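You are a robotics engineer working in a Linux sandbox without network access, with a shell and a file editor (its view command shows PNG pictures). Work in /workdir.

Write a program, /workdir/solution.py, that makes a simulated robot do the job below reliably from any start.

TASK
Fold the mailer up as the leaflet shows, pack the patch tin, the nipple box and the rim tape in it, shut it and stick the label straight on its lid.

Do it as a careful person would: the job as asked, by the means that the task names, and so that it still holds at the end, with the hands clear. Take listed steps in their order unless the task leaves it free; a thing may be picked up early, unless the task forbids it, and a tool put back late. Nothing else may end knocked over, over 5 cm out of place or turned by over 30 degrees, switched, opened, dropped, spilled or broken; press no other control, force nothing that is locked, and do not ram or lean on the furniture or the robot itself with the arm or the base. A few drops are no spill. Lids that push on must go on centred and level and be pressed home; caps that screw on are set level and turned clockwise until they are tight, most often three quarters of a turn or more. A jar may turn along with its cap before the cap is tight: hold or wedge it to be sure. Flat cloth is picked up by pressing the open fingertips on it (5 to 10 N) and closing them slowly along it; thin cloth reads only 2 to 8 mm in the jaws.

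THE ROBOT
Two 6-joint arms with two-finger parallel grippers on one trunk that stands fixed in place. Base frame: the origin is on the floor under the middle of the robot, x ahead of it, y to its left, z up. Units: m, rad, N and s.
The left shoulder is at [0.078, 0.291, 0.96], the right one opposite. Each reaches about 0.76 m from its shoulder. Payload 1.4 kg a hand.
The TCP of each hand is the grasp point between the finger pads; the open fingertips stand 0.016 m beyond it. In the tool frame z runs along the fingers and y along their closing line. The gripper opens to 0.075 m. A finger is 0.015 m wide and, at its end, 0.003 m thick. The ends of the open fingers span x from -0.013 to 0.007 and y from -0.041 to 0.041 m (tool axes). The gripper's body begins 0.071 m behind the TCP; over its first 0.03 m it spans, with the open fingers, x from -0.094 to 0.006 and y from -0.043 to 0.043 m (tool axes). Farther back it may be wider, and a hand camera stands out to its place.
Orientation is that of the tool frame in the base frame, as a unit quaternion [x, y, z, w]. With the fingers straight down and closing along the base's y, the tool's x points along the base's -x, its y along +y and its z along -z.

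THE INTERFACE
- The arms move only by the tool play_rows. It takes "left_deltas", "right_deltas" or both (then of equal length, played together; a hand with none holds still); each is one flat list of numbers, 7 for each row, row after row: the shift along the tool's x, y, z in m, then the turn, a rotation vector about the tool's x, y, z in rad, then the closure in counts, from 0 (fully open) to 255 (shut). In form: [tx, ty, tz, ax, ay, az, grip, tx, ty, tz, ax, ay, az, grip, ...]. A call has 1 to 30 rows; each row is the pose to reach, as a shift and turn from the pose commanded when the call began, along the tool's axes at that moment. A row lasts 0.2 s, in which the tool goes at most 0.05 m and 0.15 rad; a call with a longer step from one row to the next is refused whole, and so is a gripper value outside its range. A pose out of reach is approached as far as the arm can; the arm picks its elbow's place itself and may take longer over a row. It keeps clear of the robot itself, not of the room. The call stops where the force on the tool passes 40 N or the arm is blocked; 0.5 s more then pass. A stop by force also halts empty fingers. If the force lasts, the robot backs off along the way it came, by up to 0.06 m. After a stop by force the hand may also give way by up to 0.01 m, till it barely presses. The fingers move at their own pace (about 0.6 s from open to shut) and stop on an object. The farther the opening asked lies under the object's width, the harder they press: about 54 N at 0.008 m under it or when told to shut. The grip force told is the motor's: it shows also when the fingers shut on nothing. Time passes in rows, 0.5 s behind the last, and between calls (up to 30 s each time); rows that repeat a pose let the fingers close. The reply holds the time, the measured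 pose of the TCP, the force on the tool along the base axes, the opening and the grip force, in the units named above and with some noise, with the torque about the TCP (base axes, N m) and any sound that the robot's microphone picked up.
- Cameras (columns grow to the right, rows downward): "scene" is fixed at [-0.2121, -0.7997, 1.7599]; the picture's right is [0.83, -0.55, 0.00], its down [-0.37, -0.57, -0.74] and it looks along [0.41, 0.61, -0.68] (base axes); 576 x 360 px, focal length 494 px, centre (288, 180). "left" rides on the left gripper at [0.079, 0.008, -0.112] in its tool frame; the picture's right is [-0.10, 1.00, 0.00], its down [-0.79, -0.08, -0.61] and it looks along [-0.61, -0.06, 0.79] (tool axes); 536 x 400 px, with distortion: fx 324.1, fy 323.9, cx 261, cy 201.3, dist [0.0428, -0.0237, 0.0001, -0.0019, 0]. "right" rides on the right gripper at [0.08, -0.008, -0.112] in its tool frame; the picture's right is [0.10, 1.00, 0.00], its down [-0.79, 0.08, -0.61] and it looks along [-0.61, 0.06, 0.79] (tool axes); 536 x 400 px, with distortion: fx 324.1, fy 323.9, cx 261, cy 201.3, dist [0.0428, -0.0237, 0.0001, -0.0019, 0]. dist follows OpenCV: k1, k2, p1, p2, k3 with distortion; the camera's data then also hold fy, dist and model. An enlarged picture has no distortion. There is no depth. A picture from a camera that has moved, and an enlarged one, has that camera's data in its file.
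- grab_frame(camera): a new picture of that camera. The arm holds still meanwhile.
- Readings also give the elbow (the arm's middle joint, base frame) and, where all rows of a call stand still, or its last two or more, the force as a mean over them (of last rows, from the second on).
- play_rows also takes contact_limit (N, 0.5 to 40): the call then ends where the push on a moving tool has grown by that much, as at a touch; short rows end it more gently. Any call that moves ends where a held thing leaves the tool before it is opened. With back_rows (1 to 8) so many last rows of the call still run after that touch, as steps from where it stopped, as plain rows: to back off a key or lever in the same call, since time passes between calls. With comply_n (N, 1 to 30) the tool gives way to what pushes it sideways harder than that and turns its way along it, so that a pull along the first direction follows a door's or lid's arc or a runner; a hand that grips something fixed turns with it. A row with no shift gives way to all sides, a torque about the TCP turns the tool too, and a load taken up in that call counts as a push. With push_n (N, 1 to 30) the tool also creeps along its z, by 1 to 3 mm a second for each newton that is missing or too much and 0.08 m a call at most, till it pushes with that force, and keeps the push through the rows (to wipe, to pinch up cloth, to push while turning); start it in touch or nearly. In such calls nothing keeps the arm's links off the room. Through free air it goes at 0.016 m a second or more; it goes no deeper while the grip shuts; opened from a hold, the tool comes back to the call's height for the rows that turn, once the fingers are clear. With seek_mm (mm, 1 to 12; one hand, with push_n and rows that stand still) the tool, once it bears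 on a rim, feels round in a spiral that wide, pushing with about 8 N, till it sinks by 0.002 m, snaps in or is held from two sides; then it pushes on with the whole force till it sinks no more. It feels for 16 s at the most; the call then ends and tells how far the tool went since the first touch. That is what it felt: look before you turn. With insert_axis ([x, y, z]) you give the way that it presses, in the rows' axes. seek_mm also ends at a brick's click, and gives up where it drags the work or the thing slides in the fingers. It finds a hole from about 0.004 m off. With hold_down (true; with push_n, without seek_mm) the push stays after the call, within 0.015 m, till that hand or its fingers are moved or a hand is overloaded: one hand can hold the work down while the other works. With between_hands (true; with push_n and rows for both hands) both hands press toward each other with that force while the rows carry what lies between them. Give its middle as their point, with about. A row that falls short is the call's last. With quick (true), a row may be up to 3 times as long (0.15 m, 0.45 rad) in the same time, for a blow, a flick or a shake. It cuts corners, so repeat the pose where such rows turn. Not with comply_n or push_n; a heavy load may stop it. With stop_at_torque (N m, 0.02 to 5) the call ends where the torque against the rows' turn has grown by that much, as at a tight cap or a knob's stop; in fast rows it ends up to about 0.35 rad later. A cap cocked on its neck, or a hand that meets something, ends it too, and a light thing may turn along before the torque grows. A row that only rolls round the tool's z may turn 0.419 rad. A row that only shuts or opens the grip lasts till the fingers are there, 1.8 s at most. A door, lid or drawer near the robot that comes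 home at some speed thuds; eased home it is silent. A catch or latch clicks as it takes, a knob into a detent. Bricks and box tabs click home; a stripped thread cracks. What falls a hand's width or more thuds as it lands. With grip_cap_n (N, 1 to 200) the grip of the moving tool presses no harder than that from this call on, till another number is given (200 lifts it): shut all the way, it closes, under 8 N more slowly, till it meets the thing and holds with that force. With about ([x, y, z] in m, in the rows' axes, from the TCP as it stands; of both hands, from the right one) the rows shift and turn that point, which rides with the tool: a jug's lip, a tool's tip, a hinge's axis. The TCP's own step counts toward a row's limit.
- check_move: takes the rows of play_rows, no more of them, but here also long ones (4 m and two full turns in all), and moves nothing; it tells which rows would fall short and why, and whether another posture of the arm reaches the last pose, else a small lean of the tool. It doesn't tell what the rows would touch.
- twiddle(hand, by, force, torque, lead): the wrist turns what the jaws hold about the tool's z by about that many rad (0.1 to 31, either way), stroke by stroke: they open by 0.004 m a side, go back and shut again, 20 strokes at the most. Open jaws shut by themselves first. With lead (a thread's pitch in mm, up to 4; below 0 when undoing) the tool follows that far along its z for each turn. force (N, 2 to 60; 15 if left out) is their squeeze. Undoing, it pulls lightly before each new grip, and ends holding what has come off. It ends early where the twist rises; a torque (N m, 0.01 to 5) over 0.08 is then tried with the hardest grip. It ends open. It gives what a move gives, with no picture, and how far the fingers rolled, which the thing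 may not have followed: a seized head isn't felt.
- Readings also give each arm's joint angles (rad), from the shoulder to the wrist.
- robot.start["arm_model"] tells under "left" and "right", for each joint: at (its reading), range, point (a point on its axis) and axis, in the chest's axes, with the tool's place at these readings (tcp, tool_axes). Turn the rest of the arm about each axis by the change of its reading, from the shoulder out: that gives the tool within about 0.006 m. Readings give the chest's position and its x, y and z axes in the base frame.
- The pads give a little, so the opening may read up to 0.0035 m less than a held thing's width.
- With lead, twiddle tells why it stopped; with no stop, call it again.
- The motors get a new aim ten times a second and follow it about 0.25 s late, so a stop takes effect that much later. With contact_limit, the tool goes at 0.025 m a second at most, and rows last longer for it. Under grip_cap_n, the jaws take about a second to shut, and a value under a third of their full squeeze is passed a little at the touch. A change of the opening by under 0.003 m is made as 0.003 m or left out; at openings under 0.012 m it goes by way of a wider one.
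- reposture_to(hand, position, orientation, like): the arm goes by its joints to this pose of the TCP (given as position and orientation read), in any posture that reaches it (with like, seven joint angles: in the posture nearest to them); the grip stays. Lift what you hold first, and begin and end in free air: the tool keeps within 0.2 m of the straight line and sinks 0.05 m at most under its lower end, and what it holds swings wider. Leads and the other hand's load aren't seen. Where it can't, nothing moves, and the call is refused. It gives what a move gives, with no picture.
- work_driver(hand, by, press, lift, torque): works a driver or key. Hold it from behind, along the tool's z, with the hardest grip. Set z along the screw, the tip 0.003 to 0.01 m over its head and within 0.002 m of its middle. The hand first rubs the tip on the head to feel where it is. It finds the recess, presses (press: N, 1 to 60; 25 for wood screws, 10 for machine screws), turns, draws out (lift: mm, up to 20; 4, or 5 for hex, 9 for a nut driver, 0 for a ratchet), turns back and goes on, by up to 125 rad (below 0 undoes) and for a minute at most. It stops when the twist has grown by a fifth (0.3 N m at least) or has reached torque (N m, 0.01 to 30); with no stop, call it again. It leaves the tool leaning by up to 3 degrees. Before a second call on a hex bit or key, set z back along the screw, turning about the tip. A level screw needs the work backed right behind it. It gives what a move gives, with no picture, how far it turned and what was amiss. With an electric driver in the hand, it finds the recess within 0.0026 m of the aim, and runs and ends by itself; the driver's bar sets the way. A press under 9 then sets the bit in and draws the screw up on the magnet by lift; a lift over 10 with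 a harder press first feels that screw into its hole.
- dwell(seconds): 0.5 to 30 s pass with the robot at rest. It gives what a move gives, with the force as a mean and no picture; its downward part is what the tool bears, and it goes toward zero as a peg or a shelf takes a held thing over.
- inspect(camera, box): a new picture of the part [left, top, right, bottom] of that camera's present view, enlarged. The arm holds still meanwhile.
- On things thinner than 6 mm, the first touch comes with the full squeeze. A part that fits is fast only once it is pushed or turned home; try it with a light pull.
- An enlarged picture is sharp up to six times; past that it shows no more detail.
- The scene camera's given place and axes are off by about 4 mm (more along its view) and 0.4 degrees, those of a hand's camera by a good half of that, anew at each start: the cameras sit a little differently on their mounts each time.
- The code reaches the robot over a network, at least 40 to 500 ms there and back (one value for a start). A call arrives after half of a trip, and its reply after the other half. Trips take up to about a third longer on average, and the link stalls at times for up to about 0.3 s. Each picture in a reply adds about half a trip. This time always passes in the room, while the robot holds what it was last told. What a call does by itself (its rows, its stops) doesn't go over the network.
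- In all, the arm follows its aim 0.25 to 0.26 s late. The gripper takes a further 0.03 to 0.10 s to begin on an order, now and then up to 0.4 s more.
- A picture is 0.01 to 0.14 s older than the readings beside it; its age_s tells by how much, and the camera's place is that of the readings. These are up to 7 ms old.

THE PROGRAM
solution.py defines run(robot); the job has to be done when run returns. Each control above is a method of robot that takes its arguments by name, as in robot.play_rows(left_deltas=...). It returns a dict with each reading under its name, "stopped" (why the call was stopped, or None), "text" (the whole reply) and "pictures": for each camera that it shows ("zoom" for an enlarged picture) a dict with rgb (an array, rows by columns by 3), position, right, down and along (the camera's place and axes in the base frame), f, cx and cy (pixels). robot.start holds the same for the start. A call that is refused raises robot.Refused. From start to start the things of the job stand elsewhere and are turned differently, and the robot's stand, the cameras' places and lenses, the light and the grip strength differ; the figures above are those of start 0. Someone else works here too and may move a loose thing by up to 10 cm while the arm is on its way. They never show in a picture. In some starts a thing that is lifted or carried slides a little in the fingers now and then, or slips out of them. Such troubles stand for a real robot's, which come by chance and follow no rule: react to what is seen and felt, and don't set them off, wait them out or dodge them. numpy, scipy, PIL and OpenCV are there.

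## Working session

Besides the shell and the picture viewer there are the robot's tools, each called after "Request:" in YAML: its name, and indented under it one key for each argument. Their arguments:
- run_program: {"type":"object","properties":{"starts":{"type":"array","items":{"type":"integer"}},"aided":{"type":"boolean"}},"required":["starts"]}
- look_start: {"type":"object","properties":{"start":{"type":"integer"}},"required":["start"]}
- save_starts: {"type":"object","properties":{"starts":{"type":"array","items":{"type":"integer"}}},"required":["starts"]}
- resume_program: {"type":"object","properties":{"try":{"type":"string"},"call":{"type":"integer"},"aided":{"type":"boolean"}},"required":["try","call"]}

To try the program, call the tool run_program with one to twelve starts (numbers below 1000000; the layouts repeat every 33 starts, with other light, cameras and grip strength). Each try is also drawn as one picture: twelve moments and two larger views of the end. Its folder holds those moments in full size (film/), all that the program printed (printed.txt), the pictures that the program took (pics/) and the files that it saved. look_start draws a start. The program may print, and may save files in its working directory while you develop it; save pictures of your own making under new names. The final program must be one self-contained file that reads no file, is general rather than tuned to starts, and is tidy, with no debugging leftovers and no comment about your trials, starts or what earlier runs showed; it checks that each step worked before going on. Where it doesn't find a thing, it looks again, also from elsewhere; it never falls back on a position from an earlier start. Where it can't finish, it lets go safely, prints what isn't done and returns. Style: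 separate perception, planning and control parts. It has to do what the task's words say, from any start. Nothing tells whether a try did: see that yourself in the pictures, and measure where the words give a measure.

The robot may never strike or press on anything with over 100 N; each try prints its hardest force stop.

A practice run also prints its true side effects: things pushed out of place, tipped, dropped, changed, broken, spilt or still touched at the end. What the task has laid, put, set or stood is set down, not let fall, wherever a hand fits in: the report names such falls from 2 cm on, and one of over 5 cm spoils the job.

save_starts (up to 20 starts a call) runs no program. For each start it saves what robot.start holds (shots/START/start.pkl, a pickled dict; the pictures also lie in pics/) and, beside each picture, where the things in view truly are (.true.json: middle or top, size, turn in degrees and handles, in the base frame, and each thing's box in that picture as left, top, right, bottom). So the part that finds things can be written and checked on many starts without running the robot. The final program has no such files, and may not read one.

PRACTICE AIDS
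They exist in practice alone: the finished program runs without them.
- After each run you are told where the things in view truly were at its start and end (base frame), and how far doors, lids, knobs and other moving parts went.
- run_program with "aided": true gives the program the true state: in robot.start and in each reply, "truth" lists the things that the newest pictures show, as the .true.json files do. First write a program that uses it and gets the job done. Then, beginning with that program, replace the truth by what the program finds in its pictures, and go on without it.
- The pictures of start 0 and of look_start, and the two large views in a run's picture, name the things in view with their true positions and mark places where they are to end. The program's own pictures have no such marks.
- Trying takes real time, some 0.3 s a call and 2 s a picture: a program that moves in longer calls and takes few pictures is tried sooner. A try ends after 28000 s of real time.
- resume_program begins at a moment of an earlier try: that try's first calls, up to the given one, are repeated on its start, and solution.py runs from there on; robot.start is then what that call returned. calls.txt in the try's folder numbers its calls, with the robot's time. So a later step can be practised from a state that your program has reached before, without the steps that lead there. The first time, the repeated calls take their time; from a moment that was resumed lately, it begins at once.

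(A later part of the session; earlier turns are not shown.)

```bash
cd /workdir && cat p/f_see.py p/f_things.py
```

```text
# ---------------------------------------------------------------- perception: pictures and the mailer's edges

class View:
    """A picture and its camera."""

    def __init__(self, picture):
        self.rgb = np.asarray(picture["rgb"])
        u, _, vt = np.linalg.svd(np.stack([picture["right"], picture["down"], picture["along"]], 1))
        self.T = pose(picture["position"], u @ vt)
        self.f = np.array([picture["f"], picture.get("fy", picture["f"])])
        self.centre = np.array([picture["cx"], picture["cy"]]) - 0.5
        self.dist = np.array(picture.get("dist", np.zeros(5)), float)
        self.size = np.array(self.rgb.shape[1::-1])
        self.tan = cv2.GaussianBlur(self.rgb[..., 0].astype(np.float32) - self.rgb[..., 2], (0, 0), 0.7)
        self.hidden = np.zeros(self.rgb.shape[:2], np.uint8)
        self.doubt = np.r_[[0.001] * 3, [0.003] * 3]

    def project(self, P, T=None):
        T = self.T if T is None else T
        Q = (P - T[:3, 3]) @ T[:3, :3]
        x, y = np.moveaxis(Q[..., :2] / np.maximum(Q[..., 2:], 1e-3), -1, 0)
        k1, k2, p1, p2, k3 = self.dist
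        r2 = np.minimum(x * x + y * y, 1.6)
        grow = 1 + r2 * (k1 + r2 * (k2 + r2 * k3))
        return vec(x * grow + 2 * p1 * x * y + p2 * (r2 + 2 * x * x), y * grow + p1 * (r2 + 2 * y * y) + 2 * p2 * x * y) * self.f + self.centre

    def rays(self, pixels):
        K = np.array([[self.f[0], 0, self.centre[0]], [0, self.f[1], self.centre[1]], [0, 0, 1]])
        flat = cv2.undistortPoints(np.reshape(pixels, (-1, 1, 2)).astype(float), K, self.dist)[:, 0]
        return (vec(*flat.T, 1) @ self.T[:3, :3].T).reshape(np.shape(pixels)[:-1] + (3,))

    def at_height(self, pixels, z):
        rays = self.rays(pixels)
        return self.T[:3, 3] + rays * (z - self.T[2, 3]) / rays[..., 2:]

    def cover(self, parts, spare):
        """A mask of where these convex things show."""
        mask = np.zeros_like(self.hidden)
        for part in parts:
            depth = (part - self.T[:3, 3]) @ self.T[:3, 2]
            if (depth > 0.02).sum() > 2:
                hull = cv2.convexHull(np.clip(self.project(part[depth > 0.02]), -4000, 4000).astype(np.int32))
                cv2.fillConvexPoly(mask, hull, 1)
                cv2.polylines(mask, [hull], True, 1, int(np.clip(2 * spare * self.f[0] / depth.max(), 1, 60)))
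        return mask

    def hide(self, parts, spare=0.004):
        """Marks where convex things stand in the way."""
        self.hidden |= self.cover(parts, spare)

    def shows(self, pixels):
        return ((pixels > 2) & (pixels < self.size - 3)).all(-1) & (sample(self.hidden, pixels, cv2.INTER_NEAREST) == 0)


def sample(image, pixels, how=cv2.INTER_LINEAR):
    count = int(np.prod(pixels.shape[:-1]))
    rows = np.zeros((count // 1024 + 1, 1024, 2), np.float32)
    rows.reshape(-1, 2)[:count] = np.clip(pixels.reshape(-1, 2), -1e4, 1e4)
    values = cv2.remap(image, rows, None, how, borderMode=cv2.BORDER_REPLICATE)
    return values.reshape((-1,) + image.shape[2:])[:count].reshape(pixels.shape[:-1] + image.shape[2:])


def trace_rims():
    """Samples of all panels' rims: panel, point and outward way in its frame, and the crease there (-1: a cut)."""
    names, rims = list(PANELS), []
    for index, (name, panel) in enumerate(PANELS.items()):
        points, ways = rim_points(panel.shape, 0.005)
        outward = ways[:, ::-1] * [1, -1]
        if name == "base":
            for flip in grid(SIDES, SIDES).T:
                slot = rim_points(SLOT * flip, 0.005)
                points, outward = np.vstack([points, slot[0]]), np.vstack([outward, slot[1][:, ::-1] * [1, -1] * flip.prod()])
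        points, outward, crease = panel.lift(points), panel.lift(outward), np.full(len(points), -1)
        for other, neighbour in PANELS.items():
            if other == panel.parent or neighbour.parent == name:
                beyond = apply(inv(neighbour.flat) @ panel.flat, points + 0.5 * MM * outward)[:, [0, 2]]
                crease[inside(neighbour.shape, beyond)] = CREASES.index(name if other == panel.parent else other)
        rims.append((np.full(len(points), names.index(name)), points, outward, crease))
    return [np.concatenate(column) for column in zip(*rims)]


def lineage(name):
    return [name] + lineage(PANELS[name].parent) if name != "base" else []


RIM_PANEL, RIM_POINT, RIM_OUTWARD, RIM_CREASE = trace_rims()
TURNS_WITH = np.array([[crease in lineage(name) for crease in CREASES] for name in PANELS])


class Edges:
    """The mailer's edges as a camera at T should see them."""

    def __init__(self, mailer, view, T, panels=None):
        frames = np.array(list(mailer.frames().values()))
        eye = place(inv(frames), T[:3, 3])
        folded = np.r_[[abs(mailer[name]) > 25 for name in CREASES], True]
        keep = folded[RIM_CREASE]
        if panels is not None:
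            keep &= np.isin(RIM_PANEL, panels)
        index = np.flatnonzero(keep)
        panel = RIM_PANEL[index]
        local = RIM_POINT[index] + EY * np.sign(eye[panel, 1:2]) * CARD / 2
        P, outward = place(frames[panel], local), place(frames[panel], local + MM * RIM_OUTWARD[index])
        along = place(frames[panel], local + MM * np.cross(EY, RIM_OUTWARD[index]))
        pixels = view.project(P, T)
        way = unit(view.project(along, T) - pixels)
        normal = way[:, ::-1] * [1, -1]
        spread = dot(normal, view.project(outward, T) - pixels)
        scale = view.f[0] * MM / norm(P - T[:3, 3])
        seen = view.shows(pixels) & ((P - T[:3, 3]) @ T[:3, 2] > 0.03) & (np.abs(spread) > 0.06 * scale)
        for i, other in enumerate(PANELS.values()):
            rel = apply(inv(frames[i]), outward)
            ray = unit(eye[i] - rel)
            for face in SIDES:
                reach = (face * CARD / 2 - rel[:, 1]) / np.where(np.abs(ray[:, 1]) < 1e-6, 1e-6, ray[:, 1])
                test = np.flatnonzero(seen & (panel != i) & (reach > 0.3 * MM) & (reach < norm(eye[i] - rel)))
                seen[test] = ~inside(other.shape, (rel + reach[:, None] * ray)[test][:, [0, 2]])
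        self.frames, self.panel, self.cut = frames, panel[seen], RIM_CREASE[index][seen] < 0
        self.P, self.pixels, self.normal, self.scale = P[seen], pixels[seen], (normal * np.sign(spread)[:, None])[seen], scale[seen]

    def strengths(self, view, offsets):
        """How much the picture looks like the card's end at these pixel offsets across each edge."""
        def tan(step):
            return sample(view.tan, self.pixels[:, None] + (offsets + step)[..., None] * self.normal[:, None])

        within, beyond = tan(-1.0), tan(1.0)
        drop = (within - beyond) / (np.maximum(np.maximum(within, beyond), 0) + 25)
        strength = np.maximum(drop, -drop * np.where(self.cut, 0.3, 0.8)[:, None]) * np.clip((within - 8) / 12, 0, 1)
        return strength * view.shows(self.pixels[:, None] + offsets[..., None] * self.normal[:, None])

    def match(self, view, reach):
        """The likeliest true place of each edge within reach (px), and a weight for it."""
        offsets = np.linspace(-1, 1, 2 * int(np.clip(2 * reach.max(initial=1), 6, 40)) + 1) * (reach[:, None] + 1)
        strength = self.strengths(view, offsets)
        best = np.clip(np.argmax(strength * np.exp(-0.4 * (offsets / reach[:, None]) ** 2), 1), 1, offsets.shape[1] - 2)
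        row = np.arange(len(best))
        a, b, c = (strength[row, best + k] for k in (-1, 0, 1))
        fine = np.clip(0.5 * (a - c) / (a - 2 * b + c - 1e-6), -1, 1) * (offsets[:, 1] - offsets[:, 0])
        return offsets[row, best] + fine, np.clip((b - 0.05) / 0.15, 0, 1) * np.where(self.cut, 1, 0.3)

    def score(self, view, slack):
        """How well the picture bears these edges out; each that is missing counts against them."""
        offsets = np.linspace(-1, 1, 7) * np.maximum(1, slack / MM * self.scale)[:, None]
        strength = self.strengths(view, offsets) * (1 - 0.3 * np.linspace(-1, 1, 7) ** 2)
        return float(((np.minimum(strength.max(1, initial=0), 0.3) - 0.08) * np.where(self.cut, 1, 0.5)).sum())


def moved(mailer, x):
    """The mailer shifted by x[:2], turned by x[2] and folded further by the rest (all angles in rad)."""
    T = shift(*x[:2]) @ mailer.T @ turn(EZ, np.degrees(x[2]))
    return Mailer(T, {name: mailer[name] + np.degrees(change) for name, change in zip(CREASES, x[3:])})


class Fit:
    """Fits the mailer's pose and angles, and small errors of the cameras, to the edges in the views."""

    def __init__(self, guess, views, doubt, reaches=(6, 4, 3, 2, 1.5, 1.2, 1.2), cameras=None):
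        count = 3 + len(CREASES)
        prior = 1 / np.concatenate([doubt] + [view.doubt for view in views]) ** 2
        x = np.zeros(len(prior))
        if cameras is not None:
            x[count:] = cameras
        for reach in reaches:
            mailer = moved(guess, x[:count])
            J, miss, weight, soft, panel = (np.concatenate(part) for part in zip(*[
                self.rows(mailer, view, x, count + 6 * i, reach) for i, view in enumerate(views)]))
            step = np.zeros(len(x))
            for _ in range(3):
                trust = weight / (1 + ((miss - J @ step) / soft) ** 2) ** 2
                self.information = (J.T * trust) @ J
                step = np.linalg.solve(self.information + np.diag(prior), J.T @ (trust * miss) - prior * x)
            x += step
        self.mailer, self.cameras = moved(guess, x[:count]), x[count:].reshape(-1, 6)
        self.doubt = np.sqrt(np.diag(np.linalg.inv(self.information + np.diag(prior))))[:count]
        good = (weight > 0) & (np.abs(miss - J @ step) < 1.5 * soft)
        self.expected, self.found = (np.bincount(panel[which], minlength=len(PANELS)) for which in (slice(None), good))

    @staticmethod
    def rows(mailer, view, x, column, reach):
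        T = view.T @ twist(x[column:column + 6])
        edges = Edges(mailer, view, T)
        P = edges.P
        miss, weight = edges.match(view, np.maximum(reach * edges.scale, 1.5))
        pull = np.stack([dot(view.project(P + 1e-5 * way, T) - edges.pixels, edges.normal) for way in np.eye(3)], 1) / 1e-5
        J = np.zeros((len(P), len(x)))
        J[:, :2], J[:, 2] = pull[:, :2], np.cross(P - mailer.T[:3, 3], pull)[:, 2]
        levers = np.cross(edges.frames[1:, :3, 2], P[:, None] - edges.frames[1:, :3, 3])
        J[:, 3:3 + len(CREASES)] = dot(levers, pull[:, None]) * TURNS_WITH[edges.panel]
        J[:, column:column + 6] = -np.c_[pull @ T[:3, :3], np.cross(P - T[:3, 3], pull) @ T[:3, :3]]
        noise = np.hypot(0.5, 0.6 * edges.scale)
        return J, miss, weight / noise ** 2, np.maximum(0.6, 0.55 * reach * edges.scale), edges.panel


def doubts(shift_by=1e-6, turn_by=1e-4, fold_by=1e-4, folds=None):
    """Standard doubt of the mailer's place (m), heading and angles (degrees), in the order that Fit takes."""
    return np.r_[shift_by, shift_by, np.radians([turn_by] + [(folds or {}).get(name, fold_by) for name in CREASES])]


def likeliest_place(guess, views, span, swing):
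    """The mailer at the place within this span (m) and swing (degrees) where blurred views bear its edges out best."""
    steps = np.arange(-span, span + 0.001, 0.008)
    x, y, angle = grid(steps, steps, np.arange(-swing, swing + 1, 3.0))
    places, total = shift(x, y) @ guess.T @ turn(EZ, angle), 0
    for view in views:
        edges = Edges(guess, view, view.T)
        some = np.flatnonzero(edges.cut)[::4]
        if len(some):
            soft = cv2.GaussianBlur(view.tan, (0, 0), 3 * np.median(edges.scale))
            pixels, step = view.project(apply(places @ inv(guess.T), edges.P[some])), 4 * (edges.normal * edges.scale[:, None])[some]
            within, beyond = sample(soft, pixels - step), sample(soft, pixels + step)
            total = total + (np.clip((within - beyond) / (np.maximum(within, beyond).clip(0) + 25), 0, 0.3) * view.shows(pixels)).sum(1)
    return guess.bent({}, places[np.argmax(total)])


class Track:
    """The mailer as the views show it. `worked` are the creases whose angles were guessed only roughly;
    `firm` gives the angles of those that are locked in place."""

    def __init__(self, guess, views, worked, firm):
        guess = guess.bent(firm)
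        self.views, self.doubt = views, doubts(0.005, 2, 3, dict.fromkeys(firm, 0.5))
        self.fit = max((self.fitted(start) for start in (guess, likeliest_place(guess, views, 0.024, 9))), key=self.worth)
        if self.share(PANELS) < 0.65:
            self.fit = max(self.fit, self.fitted(likeliest_place(guess, views, 0.12, 45)), key=self.worth)
        for name in CREASES:
            if kind(name) != "top" and name not in firm and (name in worked or self.share([name]) < 0.45):
                self.scan(name, 0.5 if name in worked else 2.5)
        self.mailer = self.fit.mailer.bent({name: np.clip(self.fit.mailer[name], *self.limits(name)) for name in CREASES} | firm)

    @staticmethod
    def limits(name):
        return -24 * (PANELS[name].parent != "base"), 92 if name == "lid" else 130

    def fitted(self, mailer):
        return Fit(mailer, self.views, self.doubt, (7, 5, 3, 2, 1.5, 1.2))

    def score(self, mailer, slack):
        return sum(Edges(mailer, view, view.T @ twist(error)).score(view, slack) for view, error in zip(self.views, self.fit.cameras))

    def worth(self, fit):
        return sum(Edges(fit.mailer, view, view.T @ twist(error)).score(view, 0.0015) for view, error in zip(self.views, fit.cameras))

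    def share(self, names):
        """How much of these panels' edges was found where it should be."""
        index = [list(PANELS).index(name) for name in names]
        return (self.fit.found[index].sum() + 5) / (self.fit.expected[index].sum() + 5)

    def scan(self, name, lead):
        """Tries a crease at all angles, and takes another one if that is better by the lead."""
        mailer, creases = self.fit.mailer, [name] + [("top", name[1])] * (kind(name) == "inner")
        angles = np.arange(-12, 100, 2.0) if len(creases) > 1 else np.arange(*self.limits(name), 4.0)
        shapes = [mailer.bent(dict.fromkeys(creases, angle)) for angle in angles]
        scores = np.array([self.score(shape, 0.003) for shape in shapes]) - 0.02 * np.abs(angles - mailer[name])
        for index in np.argsort(-scores)[:2]:
            if abs(angles[index] - self.fit.mailer[name]) > 3:
                other = self.fitted(shapes[index])
                if self.worth(other) > self.worth(self.fit) + lead + 0.02 * (abs(angles[index] - mailer[name]) - abs(self.fit.mailer[name] - mailer[name])):
                    self.fit = other


def sight_blank(view, blank, rough):
    """A camera's pose in the flat blank's frame and the root of that measurement's weight, or None."""
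    view.doubt = np.r_[[0.02] * 3, [0.06] * 3]
    leads = grid((-0.05, 0, 0.05), (-0.05, 0, 0.05)).T if rough else [(0, 0)]
    fits = [Fit(blank, [view], doubts(), (20, 14, 9, 6, 4, 2.5, 1.5, 1.2), np.r_[0, 0, 0, lead, 0]) for lead in leads]
    fit = max(fits, key=lambda fit: fit.found.sum())
    if fit.found.sum() < max(60, 0.5 * fit.expected.sum()):
        return None
    spread = 2 * np.linalg.inv(fit.information[-6:, -6:] + np.eye(6)) + np.diag([0.0003 ** 2] * 3 + [0.0012 ** 2] * 3)
    return inv(blank.T) @ view.T @ twist(fit.cameras[0]), np.linalg.cholesky(np.linalg.inv(spread)).T


# The corners of the open fingers that stand out most in a hand's own picture (tool frame).
TIP_CORNERS = np.array([[5.7, 38.75, 15.5], [5.7, -38.75, 15.5]]) * MM


def sight_fingertips(view, mount):
    """Pixels of the open fingertips; nan where one does not stand out from its background."""
    tips = []
    for guess in view.project(TIP_CORNERS, mount):
        pixels = guess + np.stack(np.meshgrid(np.arange(-22, 22, 0.25), np.arange(-22, 30, 0.25)), -1)
        light = cv2.GaussianBlur(sample(view.rgb.max(2).astype(np.float32), pixels), (0, 0), 2)
        dark, bright = np.percentile(light[-20:], 10), np.percentile(light[:100], 30)
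        _, labels = cv2.connectedComponents((light < (dark + bright) / 2).astype(np.uint8))
        finger = pixels[labels == np.bincount(labels[-1], labels[-1] > 0).argmax()]
        top = finger[finger[:, 1] < finger[:, 1].min() + 3]
        sharp = bright > 2 * dark + 15 and np.ptp(top[:, 0]) < 9 and top[:, 1].min() > guess[1] - 20
        tips.append([top[:, 0].mean(), top[:, 1].min()] if sharp else [np.nan, np.nan])
    return np.array(tips)


def find_blank(view, table):
    """Rough poses of the flat blank in a wide view, the likeliest first, each with its score."""
    cell, low = 0.006, np.array([-0.15, -0.75])
    points = vec(*np.meshgrid(low[0] + cell * np.arange(220), low[1] + cell * np.arange(250), indexing="ij"), table + CARD)
    pixels = view.project(points)
    r, g, b = np.moveaxis(sample(view.rgb, pixels).astype(np.float32) + 8, -1, 0)
    known = view.shows(pixels) & (np.maximum(r, g) > 70)
    warmth = (r - b) / r
    split = np.mean(np.percentile(warmth[known], (30, 93)))
    card = (np.clip((warmth - split) / 0.06, -1, 1) * known).astype(np.float32)
    cells = vec(*np.meshgrid(*[cell * np.arange(-57, 58)] * 2, indexing="ij"), 0)
    blank = np.any([inside(panel.shape, apply(inv(panel.flat), cells)[..., [0, 2]]) for panel in PANELS.values()], 0).astype(np.uint8)
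    ring = cv2.dilate(blank, np.ones((7, 7))) - blank
    pattern = (blank / blank.sum() - ring / ring.sum()).astype(np.float32)
    found = []
    for angle in np.arange(0, 360, 3.0):
        fit = cv2.matchTemplate(card, cv2.warpAffine(pattern, cv2.getRotationMatrix2D((57, 57), angle, 1), (115, 115)), cv2.TM_CCORR)
        _, score, _, (j, i) = cv2.minMaxLoc(fit)
        found.append((score, shift(*(low + cell * np.array([i + 57, j + 57])), table + CARD / 2) @ turn(EZ, angle)))
    return sorted(found, key=lambda pair: -pair[0])


def adjust(arms, sightings, fingertips, blank):
    """Fits the arms' errors and the blank's place to the sightings of the blank and of the fingertips."""
    n = len(ERROR_MEAN)

    def placed(x):
        return shift(*x[:2]) @ blank @ turn(EZ, np.degrees(x[2]))

    def misses(x):
        out = [x[-3:] / 0.05]
        for i, arm in enumerate(arms):
            errors = x[i * n:(i + 1) * n]
            out.append((errors - arm.usual_errors()) / ERROR_SPREAD)
            if sightings[arm]:
                views, seen, weights = zip(*sightings[arm])
                cameras = arm.camera(np.array([view.q for view in views]), errors)
                out.append((np.array(weights) @ untwist(inv(placed(x[-3:]) @ np.array(seen)) @ cameras)[..., None]).ravel())
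                tips = views[0].project(TIP_CORNERS, arm.mount @ twist(errors[6:12]))
                out.append(np.nan_to_num(tips - fingertips[arm]).ravel() / 0.6)
        return np.concatenate(out)

    x, left_over = settle(misses, np.r_[arms[0].errors, arms[1].errors, 0, 0, 0], 3.0)
    for i, arm in enumerate(arms):
        arm.errors = x[i * n:(i + 1) * n]
    return placed(x[-3:]), np.sqrt(np.mean(left_over ** 2))



# ---------------------------------------------------------------- perception: the other things

LIGHT, YELLOW, GREEN, BLUE = np.array([(1, 1, 1), (1.5, 1.5, -3), (-1.5, 3, -1.5), (-3, 0, 3)]) / 3


class Pattern:
    """How a thing's flat top looks. Each mark is an outline (mm), a colour that is stronger within it than around it,
    and the contrast at which it counts in full. `period` is the turn after which the pattern looks the same."""

    def __init__(self, marks, period=360, where=None):
        rims = [rim_points(outline * MM, np.clip(cv2.arcLength(outline.astype(np.float32), True) / 22, 6, 12) * MM) for outline, _, _ in marks]
        points, ways = (np.vstack(part) for part in zip(*rims))
        colours = np.vstack([np.tile(colour / contrast, (len(rim[0]), 1)) for rim, (_, colour, contrast) in zip(rims, marks)])
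        kept = where(points) if where else slice(None)
        self.points, self.outward, self.colours = vec(*points[kept].T, 0), vec(ways[kept, 1], -ways[kept, 0], 0), colours[kept]
        self.period, self.radius = period, norm(self.points).max()

    def score(self, views, T, width):
        """How well the views bear the pattern out at each pose, 1 at best. Colours are taken `width` either side of the lines."""
        total, count = np.zeros((2, len(T)))
        pairs = np.vstack([self.points - width * self.outward, self.points + width * self.outward])
        for view in views:
            distance = np.median(norm(T[:, :3, 3] - view.T[:3, 3]))
            soft = cv2.GaussianBlur(view.rgb.astype(np.float32), (0, 0), max(0.5, 0.45 * width * view.f[0] / distance))
            near = np.flatnonzero((np.abs(view.project(T[:, :3, 3]) - view.size / 2) < 0.6 * view.size).all(1))
            for part in np.array_split(near, len(near) // 4000 + 1):
                pixels = view.project(apply(T[part], pairs)).reshape(len(part), 2, len(self.points), 2)
                (within, beyond), seen = np.moveaxis(sample(soft, pixels), 1, 0), view.shows(pixels).all(1)
                contrast = dot(within - beyond, self.colours) / ((within + beyond) @ LIGHT + 30)
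                total[part] += (np.tanh(contrast) * seen).sum(1)
                count[part] += seen.sum(1)
        return total / np.maximum(count, 0.75 * len(self.points))

    def find(self, views, places):
        """The pattern's likeliest level pose at or near these points, which lie up to a quarter of its radius apart, and its score."""
        step = self.radius / 4
        T = (pose(places)[:, None] @ turn(EZ, np.arange(0, max(self.period, 1), 20.0))).reshape(-1, 4, 4)
        for kept in (40, 12, 4, 1, 1):
            T = T[np.argsort(-self.score(views, T, np.clip(0.6 * step, 0.0012, 0.009)))[:kept]]
            step /= 2.2
            x, y, angle = grid(*[np.arange(-2, 3) * step] * 2, np.degrees(np.arange(-2, 3) * step / self.radius) if self.period else [0])
            T = (T[:, None] @ shift(x, y) @ turn(EZ, angle)).reshape(-1, 4, 4)
        scores = self.score(views, T, 0.0012)
        return T[scores.argmax()], scores.max()

    def area(self, middle, span):
        """Places for `find` within a span (in x and y) of a point."""
        step = self.radius / 4
        return middle + grid(*[np.arange(-int(half / step), int(half / step) + 1) * step for half in np.broadcast_to(span, 2)], [0]).T


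CIRCLE = vec(cosd(np.arange(0, 360, 20)), sind(np.arange(0, 360, 20))) / 2
PRINT, BARCODE = SQUARE * (49, 15) + (0, 7.5), SQUARE * (67, 18) + (0, -24)
PATTERNS = {
    "rim tape": Pattern([(CIRCLE * 52.6, YELLOW, 0.25), (CIRCLE * 32, -YELLOW, 0.25)], 0),
    "nipple box": Pattern([(SQUARE * (58, 40), LIGHT, 0.15), (PRINT, -LIGHT, 0.15), (PRINT, BLUE, 0.06)]),
    "patch tin": Pattern([(SQUARE * (70, 42), GREEN, 0.15), (SQUARE * (55, 16) + (0, 7.5), LIGHT, 0.15)]),
    "label": Pattern([(SQUARE * LABEL / MM, LIGHT, 0.2), (BARCODE, -LIGHT, 0.08)])}


def bare(view):
    """Where a picture shows wide, even faces, such as the table's."""
    soft = np.log(cv2.GaussianBlur(view.rgb.astype(np.float32), (0, 0), 1.2) + 25)
    busy = cv2.morphologyEx(soft, cv2.MORPH_GRADIENT, np.ones((3, 3))).max(2) > 0.075
    span = int(0.016 * view.f[0] / norm(view.at_height(view.size / 2, TABLE) - view.T[:3, 3])) * 2 + 1
    return cv2.morphologyEx(1 - busy.astype(np.uint8), cv2.MORPH_OPEN, cv2.getStructuringElement(cv2.MORPH_ELLIPSE, (span, span)))


def clutter(views, known):
    """Points on what else stands on the table: no view looks through them at a bare face or at the known convex parts."""
    cell = 0.012
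    ranges = np.arange(0.15, 0.85, cell), np.arange(-0.8, 0.85, cell), TABLE + np.arange(0.024, 0.4, cell)
    P = vec(*np.meshgrid(*ranges, indexing="ij"))
    taken, seen = np.ones(P.shape[:-1], bool), 0
    for view in views:
        pixels, free = view.project(P), bare(view)
        for part in known:
            free |= view.cover([part], 0.008)
        shown = view.shows(pixels) & ((P - view.T[:3, 3]) @ view.T[:3, 2] > 0.05)
        taken &= ~shown | (sample(free, pixels, cv2.INTER_NEAREST) == 0)
        seen = seen + shown
    labels = ndimage.label(taken & (seen > 1), np.ones((3, 3, 3)))[0]
    return P[np.isin(labels, labels[:, :, 0]) & (labels > 0)]
```

```bash
cd /workdir && cat p/e_rig.py p/g_eyes.py p/h_plan.py p/j_job.py
```

```text
# ---------------------------------------------------------------- control

ROW = 0.2


class Stopped(Trouble):
    """A move ended early, against something."""


class Rig:
    """Moves both arms along paths of true hand poses."""

    def __init__(self, robot):
        self.robot = robot
        self.left, self.right = self.arms = [Arm(side, robot.start) for side in ("left", "right")]
        self.sounds = []

    def other(self, arm):
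        return self.right if arm is self.left else self.left

    def take(self, reply):
        for arm in self.arms:
            arm.read(reply)
        self.sounds += [sound for line in reply["text"].splitlines() if line.startswith("heard:") for sound in line[6:].split(",")]
        return reply["stopped"] or ("out of reach" if "short by" in reply["text"] else None)

    @staticmethod
    def paced(arm, stations, speed, spin):
        """Rows of motor angles from the first station through the others, at an even pace."""
        q = np.vstack(stations)
        q = np.vstack([np.linspace(a, b, 1 + int(np.abs(b - a).max() / 0.04), endpoint=False) for a, b in zip(q, q[1:])] + [q[-1]])
        T = arm.linkage.forward(q)[0]
        distance, angle = gap(T[:-1], T[1:])
        cost = np.maximum.reduce([distance / speed, angle / spin, np.abs(np.diff(q, axis=0)).max(1) / 0.9, 0 * angle + 1e-6])
        clock = np.r_[0, np.cumsum(cost)]
        ticks = np.linspace(0, clock[-1], 1 + int(np.ceil(clock[-1] / ROW)))[1:]
        return np.stack([np.interp(ticks, clock, joint) for joint in q.T], 1)

    def play(self, tracks, openings=None, **options):
        """Plays rows of motor angles for one arm or both; tells whether that ended at a touch that was looked for."""
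        count = max(len(track) for track in tracks.values())
        for first in range(0, count, 30):
            rows, index = {}, np.arange(first, min(count, first + 30))
            for arm, track in tracks.items():
                q = np.asarray(track)[np.minimum(index, len(track) - 1)]
                opening = np.atleast_1d((openings or {}).get(arm, arm.opening))
                opening = np.clip(opening[np.minimum(index, len(opening) - 1)], 0, OPEN)
                steps = untwist(inv(arm.linkage.forward(arm.aim_q)[0]) @ arm.linkage.forward(q)[0])
                rows[arm.side + "_deltas"] = np.c_[steps, 255 * (1 - opening / OPEN)].ravel().tolist()
                arm.aim_q, arm.opening = q[-1], float(opening[-1])
                arm.trail += list(q)
            stopped = self.take(self.robot.play_rows(**rows, **options))
            if stopped:
                for arm in tracks:
                    arm.aim_q = arm.q
                    del arm.trail[len(arm.trail) - len(index) + np.abs(np.array(arm.trail[-len(index):]) - arm.q).max(1).argmin():]
                if "contact_limit" in options:
                    return True
                raise Stopped(stopped)
        return False

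    def rows(self, arm, stations, speed=0.08, spin=0.6):
        """Rows that take the hand along straight lines through the poses."""
        T = np.concatenate([arm.aim[None], np.reshape(stations, (-1, 4, 4))])
        distance, angle = gap(T[:-1], T[1:])
        counts = 1 + np.maximum(distance / 0.015, angle / 0.08).astype(int)
        q = arm.solve(np.concatenate([blend(a, b, np.arange(1, n + 1) / n) for a, b, n in zip(T, T[1:], counts)]))
        if arm.linkage.room(q[-1]) < -0.1 or arm.linkage.room(q).min() < -0.15:
            raise Trouble(f"the {arm.side} hand cannot reach {np.round(T[-1, :3, 3], 3)}")
        return self.paced(arm, [arm.aim_q, q], speed, spin)

    def move(self, arm, *stations, speed=0.08, spin=0.6, opening=None, **options):
        rows = self.rows(arm, np.concatenate([np.reshape(T, (-1, 4, 4)) for T in stations]), speed, spin)
        return self.play({arm: rows}, None if opening is None else {arm: opening}, **options)

    def trim(self, arm, T, within=0.001):
        """Makes up for what the soft joints leave between the hand and the pose; gives that allowance."""
        for _ in range(3):
            miss = arm.solve(T) - arm.q
            if norm(place(arm.at, TIP) - place(T, TIP)) < within and gap(arm.at, T)[1] < 0.02:
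                break
            self.play({arm: [arm.aim_q + 0.8 * miss]})
        return arm.aim @ inv(T)

    def swing(self, arm, legs, opening=None):
        """Goes by the joints along a route's legs, fast only on the middle one; the fingers move on that one too."""
        rows, openings, arm.trail = [arm.aim_q], [], [arm.aim_q]
        for leg, speed, width in zip(legs, (0.06, 0.2, 0.05), (None, opening, opening)):
            if np.abs(np.array(leg) - rows[-1]).max() > 1e-6 or leg is legs[1]:
                rows += list(self.paced(arm, [rows[-1], *leg], speed, 0.68))
                openings += [arm.opening if width is None else width] * (len(rows) - 1 - len(openings))
        self.play({arm: rows[1:]}, {arm: openings})

    def retreat(self, arm, length=0.06):
        """Goes back by so much along the way that the hand came."""
        if arm.trail:
            way = np.array(arm.trail[::-1])
            far = np.flatnonzero(gap(arm.true(way), arm.at)[0] > length)
            self.play({arm: self.paced(arm, [arm.aim_q, way[:far[0] + 1 if len(far) else None]], 0.06, 0.5)})

    def grip(self, arm, opening, **options):
        return self.play({arm: [arm.aim_q]}, {arm: opening}, **options)

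    def wait(self, seconds):
        self.take(self.robot.dwell(seconds=seconds))


class Eyes:
    """Takes pictures and gives each its camera's true pose and a mask of the arms."""

    def __init__(self, rig):
        self.rig = rig
        self.wide = View(rig.robot.start["pictures"]["scene"])
        self.scene_error = np.eye(4)
        self.scene_doubt = np.r_[0.004, 0.004, 0.008, [0.007] * 3]
        for arm in rig.arms:
            view = View(rig.robot.start["pictures"].get(arm.side) or self.grab(arm.side))
            arm.mount = inv(arm.linkage.forward(arm.q)[0]) @ view.T

    def grab(self, camera):
        return self.rig.robot.grab_frame(camera=camera)["pictures"][camera]

    def zoom(self, camera, pixels, size):
        """An enlarged picture of the part around these pixels."""
        low, high = pixels.min(0), pixels.max(0)
        half = size * np.clip(((high - low) / size).max() / 2, 0.085, 0.5)
        middle = np.clip((low + high) / 2, half, size - half)
        box = [int(round(value)) for value in (*(middle - half), *(middle + half))]
        return self.rig.robot.inspect(camera=camera, box=box)["pictures"]["zoom"]

    def scene(self, points=None, spare=0.02):
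        """The scene camera's picture, enlarged round the points if there are any."""
        if points is None:
            view = View(self.grab("scene"))
        else:
            around = (points[:, None] + spare * np.vstack([np.eye(3), -np.eye(3)])).reshape(-1, 3)
            view = View(self.zoom("scene", self.wide.project(around, self.scene_error @ self.wide.T), self.wide.size))
        view.T, view.doubt = self.scene_error @ view.T, self.scene_doubt
        for arm in self.rig.arms:
            view.hide(arm_parts(arm, arm.q, arm.width), 0.008)
        return view

    def hand(self, arm):
        view, other = View(self.grab(arm.side)), self.rig.other(arm)
        view.q = arm.linkage.inverse(view.T @ inv(arm.mount))
        view.T = arm.camera(view.q)
        view.hide([apply(arm.true(view.q), part) for part in hand_parts(arm.width)[:5]])
        view.hide(arm_parts(other, other.q, other.width), 0.008)
        return view


# ---------------------------------------------------------------- planning

def leaning(lean, toward, roll):
    """Tool orientations whose wrist leans from the vertical toward a heading, with the camera's side toward another."""
    up = vec(sind(lean) * cosd(toward), sind(lean) * sind(toward), cosd(lean))
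    tilt = rot(unit(np.cross(EZ, up)) * np.radians(lean)[..., None])
    return tilt @ axes(-EZ, vec(cosd(roll), sind(roll), 0))


def hiding(arm, T, eye, points):
    """The share of the points that the arm hides from the eye, for each of its poses."""
    starts, ends = arm.linkage.bones(arm.solve(T))
    spine = np.concatenate([np.linspace(starts, ends, 5, axis=2).reshape(len(T), -1, 3), apply(T, grid((-0.05, 0.03), [0], (-0.1, -0.04)).T)], 1)
    return (norm(np.cross(spine[:, :, None] - eye, unit(points - eye))) < 0.055).any(1).mean(1)


def rest_pose(arm, eye, points):
    """A pose high up on the arm's own side in which it hides the least of these points from the eye."""
    x, y, lean = grid((0.2, 0.26, 0.32), (0.2, 0.3, 0.4, 0.5), (0, 30))
    z, home = 0.99 + lean * 0.002, np.degrees(np.arctan2(arm.linkage.foot[1] - y * arm.sign, arm.linkage.foot[0] - x))
    T = pose(vec(x, y * arm.sign, z), leaning(lean, home, home))
    return T[np.argmin(hiding(arm, T, eye, points) + 9 * (arm.linkage.room(arm.solve(T)) < 0.08) + 0.2 * norm(vec(x - 0.24, y - 0.36, z - 0.99)))]


def watch_pose(space, arm, eye, mailer):
    """A pose at the mailer's side from which the hand sees it, out of the way of the other hand and of the eye."""
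    x, y, z, lean, roll = grid((-0.15, -0.1, -0.05, 0), (0.19, 0.23, 0.27), (0.17, 0.21, 0.25), (0, 12, 24, 36), (-20, 0, 20))
    away, middle = np.degrees(np.arctan2(arm.sign * y, x - 0.01)), place(mailer.T, [0, 0.01, 0.05])
    T = pose(mailer.T[:3, 3] + vec(x, arm.sign * y, z), leaning(lean, away, away + roll))
    points, sight = mailer.points()[::4], place(inv(T), middle) - arm.mount[:3, 3]
    tight = np.maximum(0.025 - space.margin(arm, T, OPEN, np.vstack([space.fixed(), points])), 0)
    cost = 3 * hiding(arm, T, eye, points[::4]) + 3 * norm(unit(sight) - unit([-0.43, 0, 0.9])) + norm(sight) + np.abs(x + 0.07)
    return T[np.argmin(cost + 100 * tight + 10 * (0.13 - arm.sign * T[:, 1, 3]).clip(0))]


def viewpoints(arm, target, distances):
    """Hand poses from which its camera looks down at the target."""
    lean, toward, roll, distance = grid((10, 25, 40, 55), np.arange(0, 360, 30), np.arange(0, 360, 30), distances)
    R = leaning(lean, toward, roll)
    sight = R @ unit([-0.5, 0, 0.87])
    return pose(target - sight * distance[:, None] - R @ arm.mount[:3, 3], R)[sight[:, 2] < -0.72]


def survey_poses(space, arm, blank, other, count):
    """Poses as unlike as may be from which a hand sees the flat blank, in the order of a short tour."""
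    T = viewpoints(arm, place(blank, [0, 0.03, 0]), (0.27, 0.33))
    hand = apply(T, np.vstack(hand_parts(OPEN)))
    T = T[(hand[..., 2].min(1) > space.table + 0.11) & (hand[..., 0].max(1) < 0.64)]
    T = T[space.margin(arm, T, OPEN, space.fixed(), other=other) > 0.025]
    q = arm.solve(T)
    apart = norm((q[:, None] - q[None]) * [1, 1, 1, 1.2, 1.5, 0.6])
    chosen = [int(norm(q - arm.aim_q).argmin())]
    while len(chosen) < count:
        chosen.append(int(apart[chosen].min(0).argmax()))
    tours = [[chosen[0], *order] for order in itertools.permutations(chosen[1:])]
    return T[min(tours, key=lambda tour: np.abs(np.diff(q[tour + chosen[:1]], axis=0)).max(1).sum())]

# ---------------------------------------------------------------- the job


class Bench:
    """What is known of the bench, and the moves and looks that all steps share."""

    def __init__(self, robot):
        self.rig = Rig(robot)
        self.eyes = Eyes(self.rig)
        self.space = Space(TABLE)
        self.planner = Planner(self.space, self.rig.arms)
        self.mailer = self.holder = None

    def others(self, arm):
        other = self.rig.other(arm)
        return arm_points(other, other.aim_q, other.opening)

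    def obstacles(self):
        return np.vstack([self.space.fixed()] + ([self.mailer.points()] if self.mailer else []))

    def go(self, arm, T, opening=None):
        """Takes a hand through free air to a pose."""
        legs = self.space.route(arm, arm.solve(T), max(arm.opening, opening or 0), self.obstacles(), self.others(arm))
        self.rig.swing(arm, legs, opening)

    def rest(self, arm):
        """Takes a hand out of the way; once the mailer is known, to where the hand sees it."""
        eye = self.eyes.wide.T[:3, 3]
        T = watch_pose(self.space, arm, eye, self.mailer) if self.mailer else rest_pose(arm, eye, self.middle())
        distance, angle = gap(arm.aim, T)
        if distance > 0.03 or angle > 0.1:
            self.go(arm, T)

    def look(self, *worked):
        """Measures the mailer anew; `worked` are the creases that were bent since the last look."""
        for arm in sorted(self.rig.arms, key=lambda arm: arm.aim[2, 3]):
            self.rest(arm)
        self.views = [self.eyes.scene(self.mailer.points(), 0.03)] + [self.eyes.hand(arm) for arm in self.rig.arms]
        self.track = Track(self.mailer, self.views, worked)
        self.mailer = self.track.mailer

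    def middle(self):
        """Points all over the part of the table that both hands reach."""
        return grid(np.linspace(0.22, 0.72, 9), np.linspace(-0.3, 0.35, 11), [self.space.table]).T

    def survey(self):
        """Finds the blank and, from how the cameras see it, the errors of both arms and of the scene camera."""
        rig, eyes = self.rig, self.eyes
        for arm in sorted(rig.arms, key=lambda arm: -arm.sign * arm.aim[1, 3]):
            self.rest(arm)
        blank = Mailer(find_blank(eyes.scene(self.middle(), 0.04), self.space.table)[0][1])
        wide = eyes.scene(blank.points(), 0.04)
        blank = Fit(blank, [wide], doubts(0.03, 4), (25, 16, 10, 6, 4, 3, 2, 2)).mailer
        sightings, tips, fingertips = {arm: [] for arm in rig.arms}, {arm: [] for arm in rig.arms}, {}
        for arm in rig.arms:
            for T in survey_poses(self.space, arm, blank.T, self.others(arm), 7):
                self.go(arm, T, OPEN)
                view = eyes.hand(arm)
                seen = sight_blank(view, blank, len(sightings[arm]) < 3)
                tips[arm].append(sight_fingertips(view, arm.mount))
                fingertips[arm] = np.ma.median(np.ma.masked_invalid(tips[arm]), 0).filled(np.nan)
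                if seen:
                    sightings[arm].append((view, *seen))
                    blank.T, self.misfit = adjust(rig.arms, sightings, fingertips, blank.T)
            self.rest(arm)
        self.debug = sightings, tips
        fit = Fit(blank, [wide], doubts(), (20, 14, 9, 6, 4, 3, 2, 2))
        eyes.scene_error = wide.T @ twist(fit.cameras[0]) @ inv(wide.T) @ eyes.scene_error
        eyes.scene_doubt = np.r_[[0.0003] * 3, [0.0003] * 3]
        self.mailer, self.space.front = blank, blank.points()[:, 0].min()
```

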